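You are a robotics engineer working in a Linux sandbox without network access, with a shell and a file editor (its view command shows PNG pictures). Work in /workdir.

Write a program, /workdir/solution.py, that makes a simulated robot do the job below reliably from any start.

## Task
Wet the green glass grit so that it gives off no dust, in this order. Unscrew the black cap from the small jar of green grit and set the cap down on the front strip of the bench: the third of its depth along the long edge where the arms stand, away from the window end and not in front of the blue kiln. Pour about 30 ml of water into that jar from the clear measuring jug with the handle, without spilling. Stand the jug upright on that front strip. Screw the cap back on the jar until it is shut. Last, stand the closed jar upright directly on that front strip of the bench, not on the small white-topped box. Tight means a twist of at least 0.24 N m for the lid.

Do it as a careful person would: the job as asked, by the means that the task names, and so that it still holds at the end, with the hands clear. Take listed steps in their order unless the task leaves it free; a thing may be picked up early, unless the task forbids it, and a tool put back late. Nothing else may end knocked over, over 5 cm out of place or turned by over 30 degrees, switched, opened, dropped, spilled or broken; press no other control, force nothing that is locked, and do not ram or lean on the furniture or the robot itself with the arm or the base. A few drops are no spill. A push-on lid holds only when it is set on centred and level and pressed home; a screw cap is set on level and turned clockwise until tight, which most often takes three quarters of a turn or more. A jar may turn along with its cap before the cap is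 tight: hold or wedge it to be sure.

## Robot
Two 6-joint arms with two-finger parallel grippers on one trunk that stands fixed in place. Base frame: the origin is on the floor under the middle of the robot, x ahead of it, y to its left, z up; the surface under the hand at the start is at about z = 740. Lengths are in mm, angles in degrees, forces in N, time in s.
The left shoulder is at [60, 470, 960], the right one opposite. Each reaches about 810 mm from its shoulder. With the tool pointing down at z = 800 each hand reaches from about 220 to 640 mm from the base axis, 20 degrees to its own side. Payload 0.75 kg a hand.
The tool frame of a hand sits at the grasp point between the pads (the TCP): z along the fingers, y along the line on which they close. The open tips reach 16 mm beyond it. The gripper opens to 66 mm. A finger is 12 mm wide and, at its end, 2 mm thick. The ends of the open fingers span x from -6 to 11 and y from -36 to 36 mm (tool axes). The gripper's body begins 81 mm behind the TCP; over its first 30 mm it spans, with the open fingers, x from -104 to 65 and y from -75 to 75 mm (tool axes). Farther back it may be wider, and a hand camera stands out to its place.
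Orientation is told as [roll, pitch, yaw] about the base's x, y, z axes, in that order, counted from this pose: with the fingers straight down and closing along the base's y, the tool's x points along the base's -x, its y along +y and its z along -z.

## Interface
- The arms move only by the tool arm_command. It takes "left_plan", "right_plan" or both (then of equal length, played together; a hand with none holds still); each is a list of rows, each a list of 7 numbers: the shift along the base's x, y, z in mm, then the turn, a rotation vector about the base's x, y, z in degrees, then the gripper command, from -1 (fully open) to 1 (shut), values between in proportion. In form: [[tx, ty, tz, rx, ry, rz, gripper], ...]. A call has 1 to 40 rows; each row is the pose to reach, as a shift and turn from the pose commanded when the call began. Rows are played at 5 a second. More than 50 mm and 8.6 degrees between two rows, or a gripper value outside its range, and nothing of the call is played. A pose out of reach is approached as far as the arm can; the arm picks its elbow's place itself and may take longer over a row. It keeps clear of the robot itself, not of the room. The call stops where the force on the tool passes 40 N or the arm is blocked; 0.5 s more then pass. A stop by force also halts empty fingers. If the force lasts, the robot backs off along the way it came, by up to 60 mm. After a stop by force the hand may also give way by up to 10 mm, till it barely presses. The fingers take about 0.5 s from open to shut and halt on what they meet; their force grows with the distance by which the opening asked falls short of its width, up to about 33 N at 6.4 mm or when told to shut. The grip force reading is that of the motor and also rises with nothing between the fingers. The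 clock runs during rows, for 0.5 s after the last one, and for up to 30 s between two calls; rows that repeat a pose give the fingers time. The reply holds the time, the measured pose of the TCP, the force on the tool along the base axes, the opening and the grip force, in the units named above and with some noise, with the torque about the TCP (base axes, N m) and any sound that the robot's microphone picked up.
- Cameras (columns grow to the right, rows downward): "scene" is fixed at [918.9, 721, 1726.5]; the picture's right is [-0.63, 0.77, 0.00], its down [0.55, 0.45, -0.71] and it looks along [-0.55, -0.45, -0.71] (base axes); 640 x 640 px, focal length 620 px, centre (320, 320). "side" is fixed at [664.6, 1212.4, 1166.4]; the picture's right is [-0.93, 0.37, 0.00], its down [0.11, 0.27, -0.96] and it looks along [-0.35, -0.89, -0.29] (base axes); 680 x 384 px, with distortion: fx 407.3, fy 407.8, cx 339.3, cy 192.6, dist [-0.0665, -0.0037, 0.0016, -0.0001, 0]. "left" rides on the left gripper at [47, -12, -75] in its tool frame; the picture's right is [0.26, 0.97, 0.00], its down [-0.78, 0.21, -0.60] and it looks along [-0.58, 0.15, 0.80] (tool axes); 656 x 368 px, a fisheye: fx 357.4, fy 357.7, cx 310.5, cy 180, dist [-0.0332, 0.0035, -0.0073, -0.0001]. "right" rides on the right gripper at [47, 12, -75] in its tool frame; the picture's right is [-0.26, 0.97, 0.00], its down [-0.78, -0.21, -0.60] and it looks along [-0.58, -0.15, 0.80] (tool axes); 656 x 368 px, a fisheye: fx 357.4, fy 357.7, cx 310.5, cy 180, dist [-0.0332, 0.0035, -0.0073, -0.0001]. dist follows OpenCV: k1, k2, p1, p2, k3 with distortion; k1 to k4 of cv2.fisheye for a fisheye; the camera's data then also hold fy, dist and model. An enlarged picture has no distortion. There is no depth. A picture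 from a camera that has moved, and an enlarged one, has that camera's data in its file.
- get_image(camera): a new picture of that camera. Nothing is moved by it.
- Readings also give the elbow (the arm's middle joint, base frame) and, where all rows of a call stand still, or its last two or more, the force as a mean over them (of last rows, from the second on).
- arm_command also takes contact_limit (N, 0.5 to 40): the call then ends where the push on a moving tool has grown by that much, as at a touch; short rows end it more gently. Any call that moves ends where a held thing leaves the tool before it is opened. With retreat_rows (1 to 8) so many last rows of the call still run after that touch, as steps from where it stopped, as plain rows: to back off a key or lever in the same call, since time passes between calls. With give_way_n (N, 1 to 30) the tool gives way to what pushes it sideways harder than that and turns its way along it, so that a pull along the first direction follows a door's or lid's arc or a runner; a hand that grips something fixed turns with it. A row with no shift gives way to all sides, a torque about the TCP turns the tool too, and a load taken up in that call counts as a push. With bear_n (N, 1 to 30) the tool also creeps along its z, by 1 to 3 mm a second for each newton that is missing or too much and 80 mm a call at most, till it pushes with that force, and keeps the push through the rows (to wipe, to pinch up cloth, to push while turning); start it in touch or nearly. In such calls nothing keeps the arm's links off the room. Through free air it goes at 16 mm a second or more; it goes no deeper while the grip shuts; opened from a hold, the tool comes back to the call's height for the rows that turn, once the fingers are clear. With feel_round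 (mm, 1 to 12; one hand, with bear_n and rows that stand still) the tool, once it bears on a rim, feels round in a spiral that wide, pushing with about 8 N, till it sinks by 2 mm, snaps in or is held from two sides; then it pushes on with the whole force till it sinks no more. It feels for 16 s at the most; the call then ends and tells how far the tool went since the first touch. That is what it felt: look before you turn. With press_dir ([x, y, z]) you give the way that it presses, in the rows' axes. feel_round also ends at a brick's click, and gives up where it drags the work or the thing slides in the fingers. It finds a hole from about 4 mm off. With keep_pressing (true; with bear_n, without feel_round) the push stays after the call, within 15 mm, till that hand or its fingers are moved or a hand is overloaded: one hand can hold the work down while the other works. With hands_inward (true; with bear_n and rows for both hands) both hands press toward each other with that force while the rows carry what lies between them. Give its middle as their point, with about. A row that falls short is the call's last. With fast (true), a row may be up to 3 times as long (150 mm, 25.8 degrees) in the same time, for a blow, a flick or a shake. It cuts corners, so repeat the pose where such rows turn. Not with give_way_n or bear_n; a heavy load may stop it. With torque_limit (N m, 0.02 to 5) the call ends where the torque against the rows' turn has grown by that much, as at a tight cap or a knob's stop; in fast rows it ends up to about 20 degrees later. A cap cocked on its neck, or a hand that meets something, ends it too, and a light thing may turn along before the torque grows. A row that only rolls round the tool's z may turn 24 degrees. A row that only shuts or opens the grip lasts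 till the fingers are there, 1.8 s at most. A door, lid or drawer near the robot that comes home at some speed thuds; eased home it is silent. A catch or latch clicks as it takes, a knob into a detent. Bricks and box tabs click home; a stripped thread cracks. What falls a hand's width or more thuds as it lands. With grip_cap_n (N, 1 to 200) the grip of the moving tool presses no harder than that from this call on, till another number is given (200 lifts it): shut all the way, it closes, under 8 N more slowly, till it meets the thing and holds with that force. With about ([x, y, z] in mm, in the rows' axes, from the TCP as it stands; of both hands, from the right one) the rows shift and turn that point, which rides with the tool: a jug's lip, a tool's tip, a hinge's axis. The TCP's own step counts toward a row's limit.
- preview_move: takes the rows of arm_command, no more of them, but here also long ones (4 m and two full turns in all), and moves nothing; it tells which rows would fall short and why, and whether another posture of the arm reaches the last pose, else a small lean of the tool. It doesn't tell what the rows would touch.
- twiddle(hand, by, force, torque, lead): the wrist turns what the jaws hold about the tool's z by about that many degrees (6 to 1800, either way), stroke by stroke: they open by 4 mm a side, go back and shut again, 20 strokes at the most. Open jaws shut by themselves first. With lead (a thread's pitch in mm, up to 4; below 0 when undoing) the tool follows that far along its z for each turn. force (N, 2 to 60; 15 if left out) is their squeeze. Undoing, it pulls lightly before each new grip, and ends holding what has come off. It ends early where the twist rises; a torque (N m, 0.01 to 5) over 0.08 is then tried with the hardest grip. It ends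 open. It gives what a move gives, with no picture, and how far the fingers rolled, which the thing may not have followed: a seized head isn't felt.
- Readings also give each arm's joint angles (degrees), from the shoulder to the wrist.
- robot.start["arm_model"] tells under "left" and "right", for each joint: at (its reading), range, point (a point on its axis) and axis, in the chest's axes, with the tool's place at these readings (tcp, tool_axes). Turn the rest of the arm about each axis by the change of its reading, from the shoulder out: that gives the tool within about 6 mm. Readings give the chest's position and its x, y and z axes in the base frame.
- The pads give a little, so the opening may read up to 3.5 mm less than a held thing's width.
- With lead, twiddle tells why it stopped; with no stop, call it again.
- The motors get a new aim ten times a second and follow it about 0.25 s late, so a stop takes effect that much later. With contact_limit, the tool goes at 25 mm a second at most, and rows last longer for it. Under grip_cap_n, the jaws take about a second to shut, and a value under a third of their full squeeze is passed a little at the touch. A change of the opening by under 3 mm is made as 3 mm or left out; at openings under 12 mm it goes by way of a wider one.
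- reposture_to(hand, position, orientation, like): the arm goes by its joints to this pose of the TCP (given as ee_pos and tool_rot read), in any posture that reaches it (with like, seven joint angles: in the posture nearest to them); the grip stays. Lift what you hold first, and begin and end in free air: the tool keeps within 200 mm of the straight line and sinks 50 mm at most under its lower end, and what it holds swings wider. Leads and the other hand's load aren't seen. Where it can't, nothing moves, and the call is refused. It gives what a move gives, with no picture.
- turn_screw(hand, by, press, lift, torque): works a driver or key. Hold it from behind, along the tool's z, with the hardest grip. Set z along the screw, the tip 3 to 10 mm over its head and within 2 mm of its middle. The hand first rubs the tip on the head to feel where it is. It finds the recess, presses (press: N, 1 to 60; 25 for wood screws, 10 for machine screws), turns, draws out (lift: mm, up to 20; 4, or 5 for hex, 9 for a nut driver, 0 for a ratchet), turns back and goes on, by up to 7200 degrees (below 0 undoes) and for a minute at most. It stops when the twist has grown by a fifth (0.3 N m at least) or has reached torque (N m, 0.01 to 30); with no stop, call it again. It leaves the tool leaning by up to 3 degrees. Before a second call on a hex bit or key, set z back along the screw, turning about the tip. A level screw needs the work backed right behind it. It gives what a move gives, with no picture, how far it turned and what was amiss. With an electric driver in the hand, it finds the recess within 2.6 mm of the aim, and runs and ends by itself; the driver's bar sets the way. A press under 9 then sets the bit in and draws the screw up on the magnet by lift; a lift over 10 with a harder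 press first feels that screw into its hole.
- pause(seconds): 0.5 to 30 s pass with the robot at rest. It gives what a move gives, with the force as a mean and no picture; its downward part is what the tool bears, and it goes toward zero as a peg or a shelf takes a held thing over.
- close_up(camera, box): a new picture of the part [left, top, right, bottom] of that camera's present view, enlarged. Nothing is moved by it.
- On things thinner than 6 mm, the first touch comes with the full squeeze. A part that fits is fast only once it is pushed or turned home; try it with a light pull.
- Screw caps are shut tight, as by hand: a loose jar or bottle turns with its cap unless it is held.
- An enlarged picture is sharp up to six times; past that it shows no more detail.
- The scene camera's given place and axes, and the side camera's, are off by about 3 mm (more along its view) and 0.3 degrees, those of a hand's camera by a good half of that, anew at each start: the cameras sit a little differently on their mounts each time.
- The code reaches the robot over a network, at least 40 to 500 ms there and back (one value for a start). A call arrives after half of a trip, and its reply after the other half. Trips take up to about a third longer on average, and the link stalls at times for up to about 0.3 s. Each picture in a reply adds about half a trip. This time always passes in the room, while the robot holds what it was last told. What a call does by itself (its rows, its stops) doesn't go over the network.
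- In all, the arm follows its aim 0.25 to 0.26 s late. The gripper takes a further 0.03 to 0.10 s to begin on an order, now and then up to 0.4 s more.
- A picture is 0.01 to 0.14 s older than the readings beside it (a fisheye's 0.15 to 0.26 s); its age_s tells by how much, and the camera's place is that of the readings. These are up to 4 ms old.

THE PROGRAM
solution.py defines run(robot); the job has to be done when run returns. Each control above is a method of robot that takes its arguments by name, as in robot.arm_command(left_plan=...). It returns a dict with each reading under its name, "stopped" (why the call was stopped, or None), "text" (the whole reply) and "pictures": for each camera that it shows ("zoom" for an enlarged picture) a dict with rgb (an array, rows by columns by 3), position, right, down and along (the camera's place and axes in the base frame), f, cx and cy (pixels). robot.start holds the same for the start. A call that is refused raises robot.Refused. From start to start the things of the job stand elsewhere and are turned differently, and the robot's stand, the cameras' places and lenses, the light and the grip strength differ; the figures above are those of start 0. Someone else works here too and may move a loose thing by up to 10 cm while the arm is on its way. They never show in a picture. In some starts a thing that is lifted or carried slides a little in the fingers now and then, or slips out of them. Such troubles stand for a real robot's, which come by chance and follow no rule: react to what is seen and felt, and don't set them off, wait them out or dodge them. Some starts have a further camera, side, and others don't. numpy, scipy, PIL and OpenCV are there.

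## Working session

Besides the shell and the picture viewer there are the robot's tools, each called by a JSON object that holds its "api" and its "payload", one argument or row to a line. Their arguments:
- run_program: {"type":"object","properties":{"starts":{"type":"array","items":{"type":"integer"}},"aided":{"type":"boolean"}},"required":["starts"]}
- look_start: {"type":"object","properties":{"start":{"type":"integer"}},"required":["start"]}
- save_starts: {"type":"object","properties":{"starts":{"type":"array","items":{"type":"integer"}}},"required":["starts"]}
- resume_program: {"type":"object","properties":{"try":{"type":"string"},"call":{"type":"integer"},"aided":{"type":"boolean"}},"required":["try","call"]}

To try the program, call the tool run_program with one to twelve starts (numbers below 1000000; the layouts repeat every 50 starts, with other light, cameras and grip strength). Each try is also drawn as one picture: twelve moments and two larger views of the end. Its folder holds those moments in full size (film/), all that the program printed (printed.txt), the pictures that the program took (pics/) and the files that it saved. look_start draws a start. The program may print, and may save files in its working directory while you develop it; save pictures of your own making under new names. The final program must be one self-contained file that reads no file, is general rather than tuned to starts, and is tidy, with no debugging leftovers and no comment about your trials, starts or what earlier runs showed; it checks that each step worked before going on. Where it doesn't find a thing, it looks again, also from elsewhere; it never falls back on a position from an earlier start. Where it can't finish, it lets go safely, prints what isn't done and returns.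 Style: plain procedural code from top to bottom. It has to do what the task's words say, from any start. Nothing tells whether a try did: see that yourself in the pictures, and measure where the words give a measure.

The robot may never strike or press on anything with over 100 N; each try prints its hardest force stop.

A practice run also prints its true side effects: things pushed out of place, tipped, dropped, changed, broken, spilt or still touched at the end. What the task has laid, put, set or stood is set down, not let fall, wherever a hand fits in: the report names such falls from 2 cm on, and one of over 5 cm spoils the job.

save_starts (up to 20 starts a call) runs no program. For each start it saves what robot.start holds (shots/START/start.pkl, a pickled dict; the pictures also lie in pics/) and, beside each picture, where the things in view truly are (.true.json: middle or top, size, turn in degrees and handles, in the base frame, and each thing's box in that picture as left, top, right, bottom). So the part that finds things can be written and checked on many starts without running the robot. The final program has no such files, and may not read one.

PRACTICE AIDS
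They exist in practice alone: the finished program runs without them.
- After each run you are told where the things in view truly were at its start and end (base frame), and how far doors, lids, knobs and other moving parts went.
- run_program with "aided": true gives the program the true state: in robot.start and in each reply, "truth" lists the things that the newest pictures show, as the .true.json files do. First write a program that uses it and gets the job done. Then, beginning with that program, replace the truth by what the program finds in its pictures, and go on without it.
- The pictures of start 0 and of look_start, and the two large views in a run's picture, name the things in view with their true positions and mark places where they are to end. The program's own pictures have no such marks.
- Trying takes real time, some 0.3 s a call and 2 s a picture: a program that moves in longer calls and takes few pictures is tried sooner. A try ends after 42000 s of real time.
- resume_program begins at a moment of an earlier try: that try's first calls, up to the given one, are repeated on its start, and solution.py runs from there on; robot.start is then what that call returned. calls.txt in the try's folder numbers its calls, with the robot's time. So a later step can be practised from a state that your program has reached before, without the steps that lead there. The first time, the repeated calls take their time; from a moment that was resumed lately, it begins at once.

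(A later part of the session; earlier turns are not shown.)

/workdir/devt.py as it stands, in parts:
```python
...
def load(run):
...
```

```bash
cd /workdir && for s in 331 60 317; do echo "== $s"; awk '/CHECKPOINT shut_jar/{on=1} on' runs/045_start$s/out.txt | cut -c1-200; done; echo == 304; sed -n 1,18p runs/045_start304/out.txt | cut -c1-200; sed -n 44,82p runs/045_start304/out.txt | cut -c1-200
```

```text
== 331
CHECKPOINT shut_jar 215 real 1477
216 394.4 r reposture<go           [ 223.6 -304.3 1059.7] q [ 47.8 -22.4 113.5  -2.2  88.2   2.5] F [8.1, 10.3, 5.1] [0.09, -0.25, 0.02] o 65.5
   examine right jar [ 315.9 -207.9  805.3] [-3.6 -0.5 -3. ] 0 0.86
218 397.6 l move<rise              [ 287.6 -157.4  999.8] q [ 75.1  31.5  82.   80.2 -17.3 101.3] F [-0.5, -1.9, -7.0] [-0.04, -0.22, 0.3] o 65.6
219 400.6 l reposture<go           [ 332.7  327.6 1041.2] q [ 27.3  -9.5 105.1  -0.3  83.9  -3.6] F [11.5, -7.1, 2.3] [-0.3, -0.3, 0.05] o 65.6
220 402.1 r reposture<go           [ 312.5 -212.1  971.7] q [ 47.3   4.4 102.6  -2.2  72.5   2.2] F [-10.0, -11.3, -2.0] [-0.18, 0.32, -0.02] o 65.5
221 403.2 r move<straddle          [ 318.3 -205.9  920. ] q [ 47.2   9.1 107.   -2.1  62.7   2. ] F [2.1, 2.3, 6.3] [-0.3, 0.13, 0.02] o 65.5
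   examine right cap [ 315.5 -208.   869.9] [-0.3 -0.1 -0.6] 0 0.86
223 406.7 r move<straddle          [ 315.5 -207.4  889.3] q [ 47.3  11.2 110.7  -2.   56.6   2.2] F [6.8, 6.3, 1.8] [-0.19, 0.29, 0.0] o 65.5
224 410.2 r move<lower             [ 314.9 -208.1  851.7] q [ 47.2  15.1 113.5  -1.8  49.7   1.8] F [-0.2, 1.0, -0.8] [0.01, -0.13, 0.0] o 65.5
225 412.2 r fingers<grip           [ 315.6 -207.7  851.9] q [ 47.3  15.1 113.5  -2.   49.5   2. ] F [4.9, 4.2, 4.1] [-0.18, 0.38, -0.04] o 50.7
226 414.5 r move<shift             [ 312.4 -211.1  884. ] q [ 47.3  11.2 111.9  -2.   55.7   1.9] F [-2.3, 0.2, -4.7] [-0.15, -0.02, 0.03] o 50.7
         true  jar [314, -208, 875, -96, 1]  lid [314, -207, 908, -11, 1]
227 417.6 r move<carry_jar         [ 343.2 -367.2  885.2] q [ 21.8  -0.2 127.   -2.1  50.8   2.4] F [2.1, 1.4, -2.5] [0.07, -0.1, 0.0] o 42.2
         true  jar [349, -362, 841, -109, 1]  lid [349, -362, 874, -24, 1]
228 419.4 r move<set_down          [ 341.6 -366.2  820. ] q [ 22.2   9.2 131.4  -2.2  37.    2.6] F [-5.1, -1.3, 34.8] [-0.32, 0.46, 0.05] o 42.2
         true  jar [346, -361, 777, -109, 2]  lid [347, -361, 810, -24, 2]
229 420.9 r move<lower             [ 343.4 -365.3  820.3] q [ 22.1   9.1 131.4  -1.9  36.4   2.2] F [-4.6, -0.3, -1.1] [0.13, -0.55, 0.04] o 42.2
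   >> ['stopped in row 4 (right hand): the force on the tool passed its limit at 40 N (the readings are from after the stop); the commanded pose is now the measured one']
         true  jar [347, -360, 778, -109, 4]  lid [349, -360, 811, -24, 4]
230 422.3 r move<lower             [ 343.2 -365.5  820.2] q [ 22.1   9.1 131.3  -1.9  36.5   2.2] F [3.8, 1.5, 4.6] [-0.18, 0.38, 0.1] o 42.2
   >> ["stopped in row 3 (right hand): the force on the tool changed by as much as was asked; the commanded pose now lies on the row's line, as far along as the tool got"]
231 423.8 r move<lower             [ 343.1 -365.4  820.3] q [ 22.    9.1 131.4  -1.7  36.5   1.9] F [-5.8, -1.2, 1.8] [0.03, -0.46, 0.04] o 42.2
   >> ["stopped in row 3 (right hand): the force on the tool changed by as much as was asked; the commanded pose now lies on the row's line, as far along as the tool got"]
232 425.4 r fingers<withdraw       [ 343.4 -365.3  820.3] q [ 22.    9.1 131.4  -1.7  36.3   1.9] F [4.2, 0.8, 0.4] [-0.08, 0.38, -0.01] o 66.0
         true  jar [344, -361, 776, -109, 0]  lid [344, -361, 810, -24, 0]
233 427.8 r move<withdraw          [ 339.7 -366.7  892.4] q [ 22.1  -1.7 127.2  -1.9  51.9   2.3] F [-3.5, -3.3, -4.8] [0.09, -0.18, 0.02] o 66.0
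234 428.9 r move<rise              [ 340.3 -367.   938.4] q [ 21.8  -6.5 122.5  -1.7  61.2   2.1] F [-0.9, 1.8, -9.5] [0.02, -0.32, 0.0] o 66.0
235 430.5 r reposture<go           [ 210.4 -414.9 1063.1] q [ 23.3 -37.9 123.3  -1.9  93.3   3.6] F [8.9, 4.1, 6.7] [0.27, -0.28, 0.01] o 66.0
   examine right jar [ 344.9 -365.6  740.3] [5.9 2.7 0.3] 0 0.85
CHECKPOINT stand_jar 236 real 1521
Done: about 30 ml of water are in the jar, and it is shut.
== 60
CHECKPOINT shut_jar 221 real 1499
222 363.1 r reposture<go           [ 296.3 -188.5 1053.7] q [ 52.7   3.   88.3 -10.6  93.6   0.4] F [9.7, 12.7, 4.2] [0.03, 0.13, 0.06] o 66.0
   examine right jar [384.6 -81.  804.8] [ 1.5  2.7 -3.7] 0 0.84
224 366.1 l move<rise              [338.9 -36.1 996.8] q [ 69.4  20.  102.3  60.8 -22.4 130.6] F [-0.7, -0.6, -9.3] [-0.1, -0.29, 0.28] o 66.0
225 369.1 l reposture<go           [ 332.5  327.3 1040.9] q [ 31.8  -8.2 103.7  -1.4  85.6   7.3] F [11.5, -8.1, 2.0] [-0.31, -0.32, 0.04] o 66.0
226 370.5 r reposture<go           [382.3 -84.5 968.7] q [ 52.5  32.1  61.3 -10.7  91.3   0.5] F [-12.2, -16.5, -3.2] [-0.28, 0.36, -0.05] o 66.0
227 371.5 r move<straddle          [386.6 -79.2 916.2] q [ 52.4  34.6  67.2 -10.5  82.2   0.7] F [2.9, 2.9, 6.1] [-0.35, 0.16, -0.1] o 66.0
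   examine right cap [380.  -80.5 867.2] [-4.6  0.5 -3.3] 0 0.87
229 373.1 r move<straddle          [382.  -80.4 918.2] q [ 52.8  33.6  68.6 -10.8  81.7   0.1] F [15.3, 18.5, 0.7] [-0.3, 0.32, -0.13] o 66.0
   examine right cap [379.9 -80.6 866.8] [-0.1 -0.1 -3.7] 0 0.86
231 376.2 r move<straddle          [378.5 -81.  891.2] q [ 53.   33.6  73.8 -10.6  75.2   0.7] F [2.9, 2.1, 2.3] [-0.05, 0.17, 0.02] o 66.0
232 377.4 r move<straddle          [377.9 -81.5 885.3] q [ 53.1  34.4  73.5 -10.6  75.5   0.5] F [-2.7, -4.7, -0.7] [0.03, 0.11, 0.0] o 66.0
233 378.7 r move<straddle          [379.6 -79.9 884.3] q [ 53.1  34.9  72.9 -10.7  75.6   0.6] F [-4.9, -6.1, -2.9] [0.31, -0.12, 0.03] o 66.0
234 382.1 r move<lower             [380.1 -81.6 850.2] q [ 52.9  37.2  75.7 -10.7  70.5   0.7] F [-4.6, -7.1, -1.3] [0.31, -0.08, 0.04] o 66.0
235 384.0 r fingers<grip           [380.  -80.7 849.9] q [ 52.9  37.2  75.7 -10.5  70.5   0.7] F [-5.0, -5.2, 0.0] [0.01, -0.19, 0.03] o 49.6
236 386.2 r move<shift             [378.9 -81.2 878.5] q [ 52.9  35.6  72.8 -10.5  75.9   0.4] F [3.6, 5.8, -4.3] [-0.1, 0.09, 0.03] o 49.6
         true  jar [375, -99, 871, -85, 1]  lid [376, -99, 905, 8, 1]
237 389.1 r move<carry_jar         [ 400.2 -246.7  885.7] q [ 36.   16.4 103.4 -10.9  63.    1.1] F [10.3, 8.3, -0.1] [-0.21, 0.4, -0.07] o 49.6
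         true  jar [389, -264, 876, -102, 1]  lid [388, -264, 909, -9, 1]
238 390.8 r move<set_down          [ 396.3 -249.8  810.2] q [ 35.8  24.  108.5 -10.5  50.4   0.8] F [2.6, 3.5, 4.6] [-0.32, 0.32, -0.05] o 49.6
         true  jar [384, -267, 801, -102, 1]  lid [384, -267, 834, -9, 1]
239 393.5 r move<lower             [ 397.8 -251.1  785.9] q [ 35.5  27.5 108.5 -10.6  47.3   0.4] F [-0.6, -0.1, -0.3] [0.2, -0.47, 0.02] o 49.6
   >> ["stopped in row 10 (right hand): the force on the tool changed by as much as was asked; the commanded pose now lies on the row's line, as far along as the tool got"]
         true  jar [385, -267, 777, -102, 0]  lid [386, -268, 810, -9, 0]
240 394.9 r fingers<withdraw       [ 398.3 -251.8  785.8] q [ 35.5  27.5 108.5 -10.9  47.4   0.5] F [1.6, 0.7, -0.4] [0.14, -0.05, -0.01] o 65.7
241 397.2 r move<withdraw          [ 397.  -251.   857.3] q [ 35.6  19.  105.6 -10.4  59.4   0.3] F [-1.6, 0.0, -3.3] [0.17, 0.01, -0.02] o 65.7
242 398.9 r move<rise              [ 400.2 -249.9  938.8] q [ 35.6  12.5  97.9 -10.7  73.3   0.5] F [-1.1, 0.5, -9.3] [0.32, -0.31, 0.02] o 65.7
243 400.3 r reposture<go           [ 284.5 -323.9 1059.2] q [ 36.3 -16.9 108.6 -10.6  92.5   1.4] F [9.9, 7.9, 4.0] [0.21, -0.39, 0.01] o 65.7
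   examine right jar [ 400.  -250.8  740.8] [ 2.4 -1.3  0.8] 0 0.81
CHECKPOINT stand_jar 244 real 1545
Done: about 28 ml of water are in the jar, and it is shut.
== 317
CHECKPOINT shut_jar 207 real 1447
208 355.9 r reposture<go           [ 237.9 -215.5 1056.5] q [52.9 -7.7 99.3  2.8 90.4  2.3] F [9.1, 12.4, 3.8] [0.38, -0.3, 0.01] o 66.0
   examine right jar [ 317.3 -105.9  805.6] [ 2.2 -1.1 -2.3] 0 0.87
210 358.9 l move<rise              [ 280.8  -51.2 1001.2] q [ 71.9  16.1 107.2  50.7 -18.7 138.9] F [-2.8, -0.6, -8.1] [-0.17, -0.28, 0.2] o 66.0
211 361.8 l reposture<go           [ 329.8  328.9 1037.5] q [ 26.5  -6.6 102.9  -1.1  86.7   1.3] F [-0.3, -1.0, -7.8] [-0.26, -0.28, 0.08] o 66.0
212 363.2 r reposture<go           [ 314.6 -110.2  970.8] q [53.1 18.7 81.5  2.7 81.4  2.9] F [-9.4, -14.2, -2.8] [-0.27, 0.36, 0.02] o 66.0
213 364.2 r move<straddle          [ 319.3 -103.6  919.3] q [53.1 22.5 85.9  2.6 72.9  2.9] F [2.3, 2.8, 5.1] [-0.4, 0.13, 0.12] o 66.0
   examine right cap [ 317.4 -106.   871.9] [ 0.1 -0.   1.4] 0 0.86
215 367.1 r move<straddle          [ 317.1 -105.6  891. ] q [53.1 23.3 90.3  2.8 66.7  3. ] F [2.0, 4.3, 2.1] [-0.4, 0.18, 0.03] o 66.0
216 370.5 r move<lower             [ 316.9 -106.2  854.1] q [53.1 26.5 92.8  2.7 61.3  3.2] F [7.4, 8.8, 3.0] [-0.29, 0.34, 0.0] o 66.0
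217 372.4 r fingers<grip           [ 316.4 -106.5  853.8] q [53.1 26.5 92.9  2.9 61.2  3.2] F [6.0, 7.6, -0.3] [-0.36, 0.24, 0.01] o 50.5
         true  lid [323, -103, 876, -4, 0]
218 374.6 r move<shift             [ 315.4 -108.3  881.2] q [53.1 24.3 90.7  2.8 66.6  3.3] F [1.9, 2.0, -5.5] [0.0, 0.08, -0.02] o 50.5
         true  jar [322, -105, 870, -91, 1]  lid [322, -104, 903, -4, 1]
219 377.5 r move<carry_jar         [ 334.4 -266.8  889.7] q [ 34.8   6.3 116.2   2.7  57.6   2.9] F [3.8, 2.3, -1.8] [-0.17, 0.46, 0.02] o 50.5
         true  jar [342, -264, 879, -109, 1]  lid [342, -264, 913, -22, 1]
220 379.2 r move<set_down          [ 333.4 -266.3  814.5] q [ 34.8  15.7 120.8   3.   43.8   3. ] F [1.7, 3.3, 4.0] [-0.29, 0.29, 0.06] o 50.5
         true  jar [341, -264, 804, -109, 1]  lid [341, -264, 838, -22, 1]
221 382.1 r move<lower             [ 334.5 -268.4  786.9] q [ 34.6  19.7 121.7   2.6  38.6   2.8] F [3.2, 2.4, 2.8] [0.13, 0.03, 0.15] o 50.5
   >> ["stopped in row 11 (right hand): the force on the tool changed by as much as was asked; the commanded pose now lies on the row's line, as far along as the tool got"]
         true  jar [342, -266, 777, -109, 0]  lid [342, -266, 810, -21, 0]
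222 383.3 r fingers<withdraw       [ 334.  -268.9  786.9] q [ 34.7  19.7 121.8   2.4  38.8   3.4] F [3.7, 1.5, 0.4] [-0.23, 0.22, 0.05] o 65.5
223 385.6 r move<withdraw          [ 332.5 -268.2  858.9] q [ 34.8   9.7 118.7   2.7  52.2   3.2] F [-1.1, 0.1, -4.3] [-0.06, -0.06, 0.05] o 65.5
224 387.3 r move<rise              [ 333.7 -267.8  939.7] q [ 34.7   2.  111.    2.7  67.8   3. ] F [-0.1, 1.3, -10.0] [0.21, -0.34, -0.03] o 65.5
225 388.7 r reposture<go           [ 224.2 -349.3 1061.2] q [ 33.9 -27.9 116.1   2.8  93.2   2.1] F [9.8, 7.2, 5.2] [0.12, -0.42, -0.07] o 65.5
   examine right jar [ 333.7 -268.   738.5] [ 0.9 -0.1 -1.5] 0 0.85
CHECKPOINT stand_jar 226 real 1494
Done: about 29 ml of water are in the jar, and it is shut.
== 304
         true  jar [430, -200, 842, -90, 0]  lid [430, -200, 876, -90, 0]  jug [463, -17, 812, 9, 0]  box [430, -200, 773, -90, 0]
  4   2.7 r reposture<go           [ 341.7 -268.4 1045.4] q [35.7 -1.1 94.2 -0.1 88.9  0.4] F [12.8, 10.3, 6.0] [-0.19, 0.38, -0.02] o 66.0
   box [10.7 -4.5  3.5  1.4  0.8  0. ] [16 21 19 24]
  6   5.0 l reposture<go           [ 315.9   13.  1069. ] q [ 60.8  46.4  14.7  -0.1 118.2   0.2] F [-0.8, 1.7, 2.5] [0.16, 0.22, -0.02] o 66.0
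   box [-6.1 -8.3  3.6 -1.9  2.2  2. ] [16 24 24 15]
CHECKPOINT survey 7 real 11
  8   7.8 l reposture<go           [ 341.6  180.1 1050.5] q [45.8  9.8 79.9 -3.2 93.3 -3.4] F [13.2, -15.2, 6.2] [0.18, 0.33, 0.08] o 66.0
   examine left jug [461.6 -21.2 743.6] [-1.6  2.4  3.6] 163 0.47
   rim [438.9  32.2 868. ] [546.1 264.6 868. ] -72.1231725135608 -88.86962023918754
 11  10.2 l fingers<gape           [ 341.4  180.8 1050.2] q [45.8  9.7 80.1 -3.3 93.2 -3.4] F [12.2, -12.6, 3.6] [-0.01, 0.12, 0.02] o 44.0
 12  11.9 l reposture<go           [437.6  35.5 949.6] q [49.1 43.9 44.3 -3.2 86.  68.2] F [-20.4, 22.2, -6.0] [-0.01, 0.0, -0.04] o 44.0
 13  12.9 l move<turn_jug          [440.7  31.4 916.6] q [49.1 43.9 50.7 -3.1 77.9 68.9] F [9.9, -10.0, 5.2] [0.34, 0.12, -0.03] o 44.0
   examine left jug [448.6 -32.4 743. ] [-13.  -11.2   3. ] -98 0.44
   examine scene jug [444.1 -23.  735.1] [-17.5  -1.8  -4.9] 9 0.54
TROUBLE ready_jug the jug was not where it had been seen
While making room beside the jar: the jug was not where it had been seen.
 16  17.0 l move<withdraw          [434.7  38.4 969.8] q [49.1 43.2 41.6 -3.1 89.6 68.9] F [10.9, -11.4, 0.7] [0.03, 0.18, 0.01] o 44.0
 17  18.0 r reposture<go           [ 331.7 -327.6 1042.4] q [ 30.4  -9.8 105.   -1.5  86.9   2.7] F [12.3, 8.6, 6.3] [-0.13, 0.43, 0.0] o 66.0
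 34  51.6 l fingers<withdraw       [442.7 218.  860.3] q [ 33.2  27.1  91.4  -3.3  61.6 -35.9] F [4.8, -1.7, 0.5] [0.15, 0.36, 0.05] o 43.8
         true  jug [490, 261, 812, 78, 0]
 35  53.8 l move<withdraw          [442.1 217.9 928.4] q [ 33.1  22.4  85.   -2.9  73.4 -36.7] F [9.9, -6.2, -0.6] [0.1, 0.35, 0.05] o 43.8
 36  54.9 l fingers<gape           [442.3 217.7 928.4] q [ 33.1  22.4  85.   -2.9  73.3 -36.7] F [14.0, -6.9, -0.4] [0.1, 0.35, -0.01] o 65.8
 37  55.9 l move<rise              [ 443.8  217.1 1000. ] q [ 33.1  19.9  75.   -2.9  85.7 -36.7] F [-0.2, 0.2, -8.5] [-0.1, -0.25, -0.04] o 65.8
 38  57.1 l reposture<go           [ 373.7  302.7 1054.3] q [28.  -0.1 91.9 -3.4 90.5 -4. ] F [14.4, -8.6, 3.6] [-0.26, -0.23, -0.08] o 65.8
   examine left jug [492.3 244.6 744.6] [-0.8  3.7  4.6] 81 0.71
CHECKPOINT ready_jug 39 real 79
 40  59.1 r reposture<go           [ 323.2 -286.  1060.2] q [37.8 -7.8 99.5 -1.6 89.2  2.7] F [-9.3, -9.0, -9.2] [0.17, -0.41, 0.01] o 66.0
   capped 0.84 0.49
 42  63.1 l reposture<go           [ 381.1 -132.3  984.8] q [ 66.5  35.6  77.   85.  -15.1  93.9] F [-6.6, 16.4, 3.6] [0.04, 0.04, -0.38] o 65.8
   box [11.8  7.7 -1.   3.7 -2.9  3.2] [17 24 24 15]
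   examine left jar [ 417.9 -221.7  805.9] [-20.2 -20.   -0.1] 0 0.51
 45  67.6 l reposture<go           [ 316.2   10.8 1069.7] q [ 60.8  46.7  14.7  -3.  119.   -3.2] F [-6.9, 10.4, -3.0] [-0.33, -0.08, -0.03] o 65.8
   box [ 0.7  0.3 -0.4  0.1  0.1 -0.2] [17 24 24 15]
 47  69.2 r reposture<go           [ 337.2 -274.3 1051.8] q [37.9 -4.  96.9 -1.6 88.5  2.6] F [-10.7, -7.4, -5.8] [-0.3, 0.32, -0.05] o 66.0
   box [ 1.  -0.9  0.1  0.1  0.1  0.1] [15 21 21 24]
 49  70.7 r reposture<go           [ 328.6 -280.9 1055.5] q [38.1 -5.9 98.4 -1.6 89.2  2.7] F [12.3, 8.9, 4.5] [0.24, -0.38, 0.06] o 66.0
   examine right jar [ 438.6 -200.2  805.1] [ 0.5  1.4 -0.9] 0 0.84
TROUBLE open_jar the jar was not in the middle of the box
While unscrewing the cap and setting it down: the jar was not in the middle of the box.
 51  72.6 r reposture<go           [ 331.6 -328.2 1042.2] q [ 30.8 -10.  105.3  -1.9  86.7   3.4] F [11.5, 8.3, 5.2] [-0.23, 0.37, 0.02] o 66.0
 52  75.2 l reposture<go           [ 332.2  328.4 1042.2] q [ 27.4  -9.  104.   -3.3  87.4  -3.6] F [13.3, -7.7, 5.0] [0.24, 0.24, 0.09] o 65.8
 53  76.2 r reposture<go           [ 323.6 -285.  1060.4] q [38.1 -7.8 99.4 -1.7 89.1  3.3] F [-10.0, -7.9, -8.7] [0.19, -0.43, -0.02] o 66.0
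   capped 0.83 0.51
 55  80.1 l reposture<go           [ 381.5 -131.2  984.2] q [ 66.5  35.3  77.3  85.5 -15.   93.8] F [-6.7, 15.9, 4.6] [0.01, 0.07, -0.35] o 65.8
   box [11.1  7.8 -0.3  3.5 -2.9  3.3] [17 24 24 15]
   examine left jar [ 437.5 -202.2  806.1] [-1.1 -2.   0.1] 0 0.85
 58  83.1 l move<hold_jar          [ 396.6 -155.9  864.7] q [ 66.2  52.5  70.6  42.8 -15.6 140.5] F [-9.9, 14.0, 7.6] [0.19, 0.33, -0.18] o 65.8
   examine left jar [ 435.3 -203.4  809.8] [-2.3 -1.1  3.8] 0 0.73
 60  84.8 l move<hold_jar          [ 410.5 -173.6  857.4] q [ 65.8  57.8  61.9  47.9 -14.  134.4] F [-10.6, 16.6, 8.7] [-0.17, -0.28, 0.16] o 65.8
 61  87.5 l move<hold_jar          [ 433.9 -201.7  844.2] q [ 64.9  68.5  42.4  79.3  -9.3 102.2] F [0.1, -1.0, 0.1] [0.0, 0.02, 0.22] o 65.8
 62  89.3 l fingers<grip           [ 434.5 -201.7  844.5] q [ 64.9  68.5  42.3  78.8  -9.3 102.6] F [-1.2, -0.6, 2.1] [-0.02, -0.04, 0.23] o 49.0
 63  90.8 r reposture<go           [ 430.9 -205.8  969.8] q [ 37.6  20.   80.8  -1.8  80.8 -47.3] F [-14.3, -10.0, -1.9] [-0.32, 0.29, 0.01] o 66.0
          left [ 434.5 -201.6  844.4] [-1.9, -1.3, 0.6] 49.0
 64  91.8 r move<straddle          [ 437.2 -202.4  916.9] q [ 37.5  23.5  85.7  -1.9  71.7 -47.4] F [3.1, 2.8, 6.5] [-0.2, 0.38, -0.03] o 66.0
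          left [ 434.5 -201.6  844.3] [-1.2, 0.0, 1.4] 49.0
   examine right cap [ 442.2 -206.1  872.1] [ 6.9 -2.7  1.6] 0 0.72
 66  93.4 r move<straddle          [ 440.6 -205.7  915.6] q [ 36.8  23.5  85.8  -1.7  71.2 -47.6] F [2.8, 3.1, -7.8] [0.1, -0.19, 0.02] o 66.0
```

```bash
cd /workdir && for f in runs/03[03479]_*/out.txt runs/045*/out.txt; do python3 - $f <<'EOF'
import sys,re
L=open(sys.argv[1]).read().split('\n')
rim=[];h=[];on=False;seq=[]
for l in L:
    m=re.match(r' *(\d+) +[\d.]+ l (\S+).* o ([\d.]+)$',l)
    if m:
        o=float(m.group(3))
        if m.group(2)=='fingers<grip' and o<15: seq.append([o])
        elif seq and o<15 and abs(o-seq[-1][-1])>.25: seq[-1].append(o)
print(sys.argv[1][5:-8],seq)
EOF
done
```

```text
030_start1 [[3.0, 2.7], [6.9, 6.6, 6.0, 4.8, 4.5, 3.9, 3.3]]
030_start14 [[4.1, 3.7], [6.6, 6.2]]
030_start16 [[3.8, 3.5], [6.2]]
030_start17 [[3.4, 3.1], [5.8]]
030_start18 [[2.9, 2.6], [6.5, 6.2, 5.7]]
030_start19 [[2.9, 2.6], [6.2, 5.7]]
030_start20 [[3.2], [3.0, 2.5], [6.2]]
030_start21 [[4.1, 3.7], [6.7, 6.4, 6.7]]
030_start22 [[4.3, 3.7], [7.1, 6.5, 6.2]]
030_start7 [[2.9, 2.5], [5.5]]
033_start23 [[3.6, 3.3], [6.0, 5.2, 3.9, 3.4]]
033_start24 [[3.5, 3.2], [6.6, 6.2, 5.9, 6.2]]
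033_start26 [[3.1, 2.6], [7.7, 6.2, 5.9, 5.3, 4.2]]
033_start27 [[4.3, 3.8], [6.5, 6.2, 6.5]]
033_start28 [[3.5, 3.2], [7.7, 6.2, 6.5]]
033_start30 [[3.7, 3.2], [2.8, 2.5], [6.4]]
033_start32 [[2.8, 2.5], [7.8, 5.9]]
033_start33 [[3.2], [7.8, 6.1, 6.5]]
033_start35 [[2.8, 2.5], [6.2]]
033_start36 [[3.9, 3.4], [6.8, 6.5, 6.2, 6.5]]
033_start37 [[3.1, 2.8], [8.4]]
033_start39 [[2.9], [6.4]]
034_start29 [[4.0, 3.6], [6.5, 5.4, 4.7, 3.6]]
034_start33 [[3.2], [8.5]]
034_start34 [[2.6], [5.9, 5.6]]
034_start36 [[3.4, 3.1], [7.8, 6.8]]
034_start38 [[2.7, 2.3, 2.7], [6.2, 5.5, 5.1]]
034_start50 [[4.1, 3.8, 4.1], [7.0, 6.4]]
034_start53 [[2.7], [3.1, 2.7], [8.2, 7.8, 8.2]]
034_start56 [[2.7, 2.4], [6.5, 6.1, 5.4]]
034_start59 [[4.0, 3.6], [6.0, 5.4, 4.2, 3.4]]
034_start60 [[3.4, 3.1, 2.5], [2.9, 2.5], [6.1]]
034_start61 [[4.1, 3.3], [3.0, 2.6], [6.3, 5.9, 6.3]]
034_start62 [[2.8], [2.8], [8.7, 6.5, 6.2, 5.3]]
037_start103 [[2.7, 2.4], [3.0], [8.4, 8.1, 8.4, 8.1]]
037_start104 [[3.2], [4.0, 3.6], [5.8, 5.4, 4.7]]
037_start107 [[2.7, 2.3], [6.2, 5.9]]
037_start111 [[4.1, 3.8], [5.7]]
037_start112 [[3.6, 3.3], [7.8, 6.3, 6.0]]
037_start113 [[3.4], [7.8, 6.1]]
037_start115 [[3.8], [2.7], [6.2]]
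037_start117 [[3.0, 2.5], [6.2]]
037_start120 [[4.2, 3.8, 3.4], [6.1, 5.3]]
037_start124 [[4.0, 3.7], [7.8, 6.2, 5.6]]
037_start125 [[3.4, 3.0], [6.5, 6.2]]
037_start131 [[4.1, 3.6], [6.0, 4.8, 3.5]]
039_start200 [[4.2, 3.8], [7.0, 6.6, 6.3]]
039_start202 [[2.8, 2.5], [6.2]]
039_start205 [[4.0, 3.6], [8.0]]
039_start206 [[2.9, 2.5], [5.7, 4.8, 4.2]]
039_start208 [[3.7, 2.7, 3.1], [6.5, 6.1, 5.4, 5.8]]
039_start209 [[4.0, 3.7], [5.9]]
039_start210 [[4.1, 3.7], [6.5, 6.1, 6.5]]
039_start214 [[3.9], [7.8, 7.5, 6.5]]
039_start216 [[3.6, 3.3], [5.4]]
039_start218 [[2.9, 2.6], [8.1]]
039_start219 [[2.9, 2.4], [6.6, 6.2, 5.1]]
039_start221 [[3.6, 3.2], [4.0, 3.6], [6.6]]
045_start1003 [[3.8, 3.5], [8.4, 8.1, 4.9, 3.5, 2.6]]
045_start304 [[2.5], [5.5, 5.2, 4.2, 3.5]]
045_start317 [[3.5, 3.0], [5.8, 5.5]]
045_start329 [[4.0, 3.6], [6.5, 5.7]]
045_start331 [[4.2, 3.6], [5.8]]
045_start60 [[4.0], [6.0, 5.0]]
```

```bash
cd /workdir && cat > t71.py <<'EOF'
import devt,cv2,numpy as np,arm,see
L=devt.load('045_start304')
for i,e in enumerate(L[:24]): print(i,e['tag'],e['camera'],e['call'],e['picture']['rgb'].shape,e['picture'].get('age_s'),np.round(e['errors']['left'],1))
EOF
python3 t71.py
```

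```text
0 survey scene 1 (640, 640, 3) 0.09 [0. 0. 0. 0. 0. 0. 0. 0. 0. 0. 0. 0.]
1 survey scene 2 (640, 640, 3) 0.033 [0. 0. 0. 0. 0. 0. 0. 0. 0. 0. 0. 0.]
2 survey right 3 (368, 656, 3) 0.236 [0. 0. 0. 0. 0. 0. 0. 0. 0. 0. 0. 0.]
3 sight_box right 5 (368, 656, 3) 0.255 [0. 0. 0. 0. 0. 0. 0. 0. 0. 0. 0. 0.]
4 sight_box left 7 (368, 656, 3) 0.236 [0. 0. 0. 0. 0. 0. 0. 0. 0. 0. 0. 0.]
5 search left 9 (368, 656, 3) 0.231 [-0.1 -0.2 -0.1  3.2 -0.4  3.5 -0.4 -0.1 -0.7  1.3 -2.4  0.7]
6 examine left_zoom 10 (656, 656, 3) 0.244 [-0.1 -0.2 -0.1  3.2 -0.4  3.5 -0.4 -0.1 -0.7  1.3 -2.4  0.7]
7 examine left_zoom 14 (656, 656, 3) 0.241 [-0.1 -0.2 -0.1  3.2 -0.4  3.5 -0.4 -0.1 -0.7  1.3 -2.4  0.7]
8 examine scene_zoom 15 (640, 640, 3) 0.06 [-0.1 -0.2 -0.1  3.2 -0.4  3.5 -0.4 -0.1 -0.7  1.3 -2.4  0.7]
9 examine left_zoom 22 (656, 656, 3) 0.246 [-0.1 -0.2 -0.1  3.2 -0.4  3.5 -0.4 -0.1 -0.7  1.3 -2.4  0.7]
10 examine left_zoom 26 (656, 656, 3) 0.26 [-0.1 -0.2 -0.1  3.2 -0.4  3.5 -0.4 -0.1 -0.7  1.3 -2.4  0.7]
11 examine left_zoom 39 (656, 656, 3) 0.251 [-0.1 -0.2 -0.1  3.2 -0.4  3.5 -0.4 -0.1 -0.7  1.3 -2.4  0.7]
12 cap_on_jar right_zoom 41 (656, 656, 3) 0.229 [-0.1 -0.2 -0.1  3.2 -0.4  3.5 -0.4 -0.1 -0.7  1.3 -2.4  0.7]
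13 sight_box left 43 (368, 656, 3) 0.252 [-0.1 -0.2 -0.1  3.2 -0.4  3.5 -0.4 -0.1 -0.7  1.3 -2.4  0.7]
14 examine left_zoom 44 (656, 656, 3) 0.252 [-0.1 -0.2 -0.1  3.2 -0.4  3.5 -0.4 -0.1 -0.7  1.3 -2.4  0.7]
15 sight_box left 46 (368, 656, 3) 0.243 [-0.1 -0.2 -0.1  3.2 -0.4  3.5 -0.4 -0.1 -0.7  1.3 -2.4  0.7]
16 sight_box right 48 (368, 656, 3) 0.247 [-0.1 -0.1 -0.1  3.3 -0.3  3.3 -0.4  0.  -0.6  2.  -2.5  0.7]
17 examine right_zoom 50 (656, 656, 3) 0.246 [-0.1 -0.1 -0.1  3.3 -0.3  3.3 -0.4  0.  -0.6  2.  -2.5  0.7]
18 cap_on_jar right_zoom 54 (656, 656, 3) 0.24 [-0.1 -0.1 -0.1  3.3 -0.3  3.3 -0.4  0.  -0.6  2.  -2.5  0.7]
19 sight_box left 56 (368, 656, 3) 0.239 [-0.1 -0.1 -0.1  3.3 -0.3  3.3 -0.4  0.  -0.6  2.  -2.5  0.7]
20 examine left_zoom 57 (656, 656, 3) 0.246 [ -3.3   0.2   0.7   2.9  -1.9  -0.2   4.1  -0.4  -1.6 -23.5 -18.1   4.3]
21 examine left_zoom 59 (656, 656, 3) 0.231 [ -3.3   0.2   0.7   2.9  -1.9  -0.2   4.1  -0.4  -1.6 -23.5 -18.1   4.3]
22 examine right_zoom 65 (656, 656, 3) 0.235 [ -3.3   0.2   0.7   2.9  -1.9  -0.2   4.1  -0.4  -1.6 -23.5 -18.1   4.3]
23 examine right_zoom 67 (656, 656, 3) 0.237 [ -3.3   0.2   0.7   2.9  -1.9  -0.2   4.1  -0.4  -1.6 -23.5 -18.1   4.3]
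```

```bash
cd /workdir && cat > t71.py <<'EOF'
import devt,cv2,numpy as np,arm,see
L=devt.load('045_start304')
ims=[cv2.resize(L[i]['picture']['rgb'][...,::-1],(640,640)) for i in (0,6,7,8)]
cv2.imwrite('view/a.png',np.vstack([np.hstack(ims[:2]),np.hstack(ims[2:])]))
print(L[3]['box'])
EOF
python3 t71.py; ls runs/*/log.stream | wc -l; ls shots | wc -l; ls shots/0; grep -c "" /dev/null; for f in runs/03[03479]_*/out.txt runs/045*/out.txt; do head -3 $f | grep -m1 reposture | awk '{printf "%s ", $1}'; done
```

```text
[ 438.15940964 -201.65790248    3.30447684]
6
40
pics
start.pkl
0
2 2 2 2 2 2 2 2 2 2 2 2 2 2 2 2 2 2 2 2 2 2 2 2 2 2 2 2 2 2 2 2 2 2 2 2 2 2 2 2 2 2 2 2 2 2 2 2 2 2 2 2 2 2 2 2 2 2 2 4 2 2 2 2 
```

View /workdir/view/a.png

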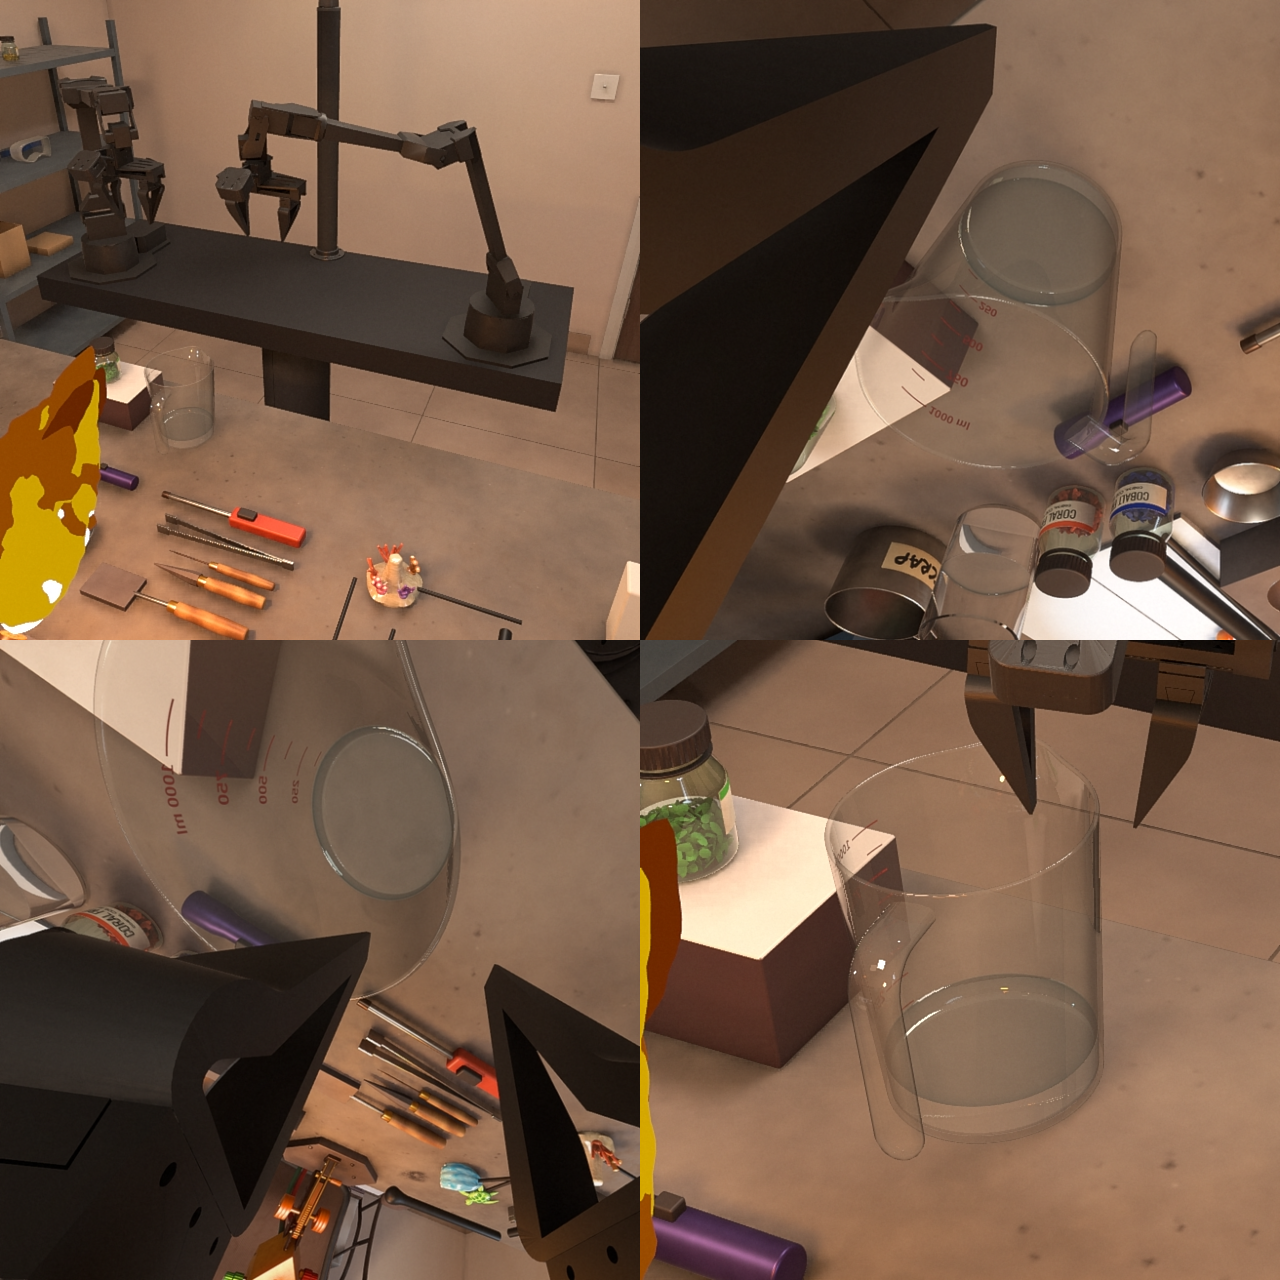

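{"api": "save_starts", "payload": {
  "starts": [304,354,404,454,504,403,453,503,425,475,400,401,402,405,406,407,408,409,410,411]
}}

```text
shots/304: start.pkl, pics/000_scene.true.json, pics/000_right.true.json, pics/000_left.true.json, pics/000_side.true.json
shots/354: start.pkl, pics/000_scene.true.json, pics/000_right.true.json, pics/000_left.true.json, pics/000_side.true.json
shots/404: start.pkl, pics/000_scene.true.json, pics/000_right.true.json, pics/000_left.true.json, pics/000_side.true.json
shots/454: start.pkl, pics/000_scene.true.json, pics/000_right.true.json, pics/000_left.true.json, pics/000_side.true.json
shots/504: start.pkl, pics/000_scene.true.json, pics/000_right.true.json, pics/000_left.true.json, pics/000_side.true.json
shots/403: start.pkl, pics/000_scene.true.json, pics/000_right.true.json, pics/000_left.true.json, pics/000_side.true.json
shots/453: start.pkl, pics/000_scene.true.json, pics/000_right.true.json, pics/000_left.true.json, pics/000_side.true.json
shots/503: start.pkl, pics/000_scene.true.json, pics/000_right.true.json, pics/000_left.true.json, pics/000_side.true.json
shots/425: start.pkl, pics/000_scene.true.json, pics/000_right.true.json, pics/000_left.true.json, pics/000_side.true.json
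shots/475: start.pkl, pics/000_scene.true.json, pics/000_right.true.json, pics/000_left.true.json, pics/000_side.true.json
shots/400: start.pkl, pics/000_scene.true.json, pics/000_right.true.json, pics/000_left.true.json, pics/000_side.true.json
shots/401: start.pkl, pics/000_scene.true.json, pics/000_right.true.json, pics/000_left.true.json, pics/000_side.true.json
shots/402: start.pkl, pics/000_scene.true.json, pics/000_right.true.json, pics/000_left.true.json, pics/000_side.true.json
shots/405: start.pkl, pics/000_scene.true.json, pics/000_right.true.json, pics/000_left.true.json, pics/000_side.true.json
shots/406: start.pkl, pics/000_scene.true.json, pics/000_right.true.json, pics/000_left.true.json, pics/000_side.true.json
shots/407: start.pkl, pics/000_scene.true.json, pics/000_right.true.json, pics/000_left.true.json, pics/000_side.true.json
shots/408: start.pkl, pics/000_scene.true.json, pics/000_right.true.json, pics/000_left.true.json, pics/000_side.true.json
shots/409: start.pkl, pics/000_scene.true.json, pics/000_right.true.json, pics/000_left.true.json, pics/000_side.true.json
shots/410: start.pkl, pics/000_scene.true.json, pics/000_right.true.json, pics/000_left.true.json, pics/000_side.true.json
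shots/411: start.pkl, pics/000_scene.true.json, pics/000_right.true.json, pics/000_left.true.json, pics/000_side.true.json
```

{"api": "save_starts", "payload": {
  "starts": [412,413,414,415,416,417,418,419,420,421,422,423,424,426,427,428,429,430,431,432]
}}

```text
shots/412: start.pkl, pics/000_scene.true.json, pics/000_right.true.json, pics/000_left.true.json, pics/000_side.true.json
shots/413: start.pkl, pics/000_scene.true.json, pics/000_right.true.json, pics/000_left.true.json, pics/000_side.true.json
shots/414: start.pkl, pics/000_scene.true.json, pics/000_right.true.json, pics/000_left.true.json, pics/000_side.true.json
shots/415: start.pkl, pics/000_scene.true.json, pics/000_right.true.json, pics/000_left.true.json, pics/000_side.true.json
shots/416: start.pkl, pics/000_scene.true.json, pics/000_right.true.json, pics/000_left.true.json, pics/000_side.true.json
shots/417: start.pkl, pics/000_scene.true.json, pics/000_right.true.json, pics/000_left.true.json, pics/000_side.true.json
shots/418: start.pkl, pics/000_scene.true.json, pics/000_right.true.json, pics/000_left.true.json, pics/000_side.true.json
shots/419: start.pkl, pics/000_scene.true.json, pics/000_right.true.json, pics/000_left.true.json, pics/000_side.true.json
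shots/420: start.pkl, pics/000_scene.true.json, pics/000_right.true.json, pics/000_left.true.json, pics/000_side.true.json
shots/421: start.pkl, pics/000_scene.true.json, pics/000_right.true.json, pics/000_left.true.json, pics/000_side.true.json
shots/422: start.pkl, pics/000_scene.true.json, pics/000_right.true.json, pics/000_left.true.json, pics/000_side.true.json
shots/423: start.pkl, pics/000_scene.true.json, pics/000_right.true.json, pics/000_left.true.json, pics/000_side.true.json
shots/424: start.pkl, pics/000_scene.true.json, pics/000_right.true.json, pics/000_left.true.json, pics/000_side.true.json
shots/426: start.pkl, pics/000_scene.true.json, pics/000_right.true.json, pics/000_left.true.json, pics/000_side.true.json
shots/427: start.pkl, pics/000_scene.true.json, pics/000_right.true.json, pics/000_left.true.json, pics/000_side.true.json
shots/428: start.pkl, pics/000_scene.true.json, pics/000_right.true.json, pics/000_left.true.json, pics/000_side.true.json
shots/429: start.pkl, pics/000_scene.true.json, pics/000_right.true.json, pics/000_left.true.json, pics/000_side.true.json
shots/430: start.pkl, pics/000_scene.true.json, pics/000_right.true.json, pics/000_left.true.json, pics/000_side.true.json
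shots/431: start.pkl, pics/000_scene.true.json, pics/000_right.true.json, pics/000_left.true.json, pics/000_side.true.json
shots/432: start.pkl, pics/000_scene.true.json, pics/000_right.true.json, pics/000_left.true.json, pics/000_side.true.json
```

{"api": "save_starts", "payload": {
  "starts": [433,434,435,436,437,438,439,553,554,575,603,604,625,653,654,675,703,704,725,753]
}}

```text
shots/433: start.pkl, pics/000_scene.true.json, pics/000_right.true.json, pics/000_left.true.json, pics/000_side.true.json
shots/434: start.pkl, pics/000_scene.true.json, pics/000_right.true.json, pics/000_left.true.json, pics/000_side.true.json
shots/435: start.pkl, pics/000_scene.true.json, pics/000_right.true.json, pics/000_left.true.json, pics/000_side.true.json
shots/436: start.pkl, pics/000_scene.true.json, pics/000_right.true.json, pics/000_left.true.json, pics/000_side.true.json
shots/437: start.pkl, pics/000_scene.true.json, pics/000_right.true.json, pics/000_left.true.json, pics/000_side.true.json
shots/438: start.pkl, pics/000_scene.true.json, pics/000_right.true.json, pics/000_left.true.json, pics/000_side.true.json
shots/439: start.pkl, pics/000_scene.true.json, pics/000_right.true.json, pics/000_left.true.json, pics/000_side.true.json
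shots/553: start.pkl, pics/000_scene.true.json, pics/000_right.true.json, pics/000_left.true.json, pics/000_side.true.json
shots/554: start.pkl, pics/000_scene.true.json, pics/000_right.true.json, pics/000_left.true.json, pics/000_side.true.json
shots/575: start.pkl, pics/000_scene.true.json, pics/000_right.true.json, pics/000_left.true.json, pics/000_side.true.json
shots/603: start.pkl, pics/000_scene.true.json, pics/000_right.true.json, pics/000_left.true.json, pics/000_side.true.json
shots/604: start.pkl, pics/000_scene.true.json, pics/000_right.true.json, pics/000_left.true.json, pics/000_side.true.json
shots/625: start.pkl, pics/000_scene.true.json, pics/000_right.true.json, pics/000_left.true.json, pics/000_side.true.json
shots/653: start.pkl, pics/000_scene.true.json, pics/000_right.true.json, pics/000_left.true.json, pics/000_side.true.json
shots/654: start.pkl, pics/000_scene.true.json, pics/000_right.true.json, pics/000_left.true.json, pics/000_side.true.json
shots/675: start.pkl, pics/000_scene.true.json, pics/000_right.true.json, pics/000_left.true.json, pics/000_side.true.json
shots/703: start.pkl, pics/000_scene.true.json, pics/000_right.true.json, pics/000_left.true.json, pics/000_side.true.json
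shots/704: start.pkl, pics/000_scene.true.json, pics/000_right.true.json, pics/000_left.true.json, pics/000_side.true.json
shots/725: start.pkl, pics/000_scene.true.json, pics/000_right.true.json, pics/000_left.true.json, pics/000_side.true.json
shots/753: start.pkl, pics/000_scene.true.json, pics/000_right.true.json, pics/000_left.true.json, pics/000_side.true.json
```

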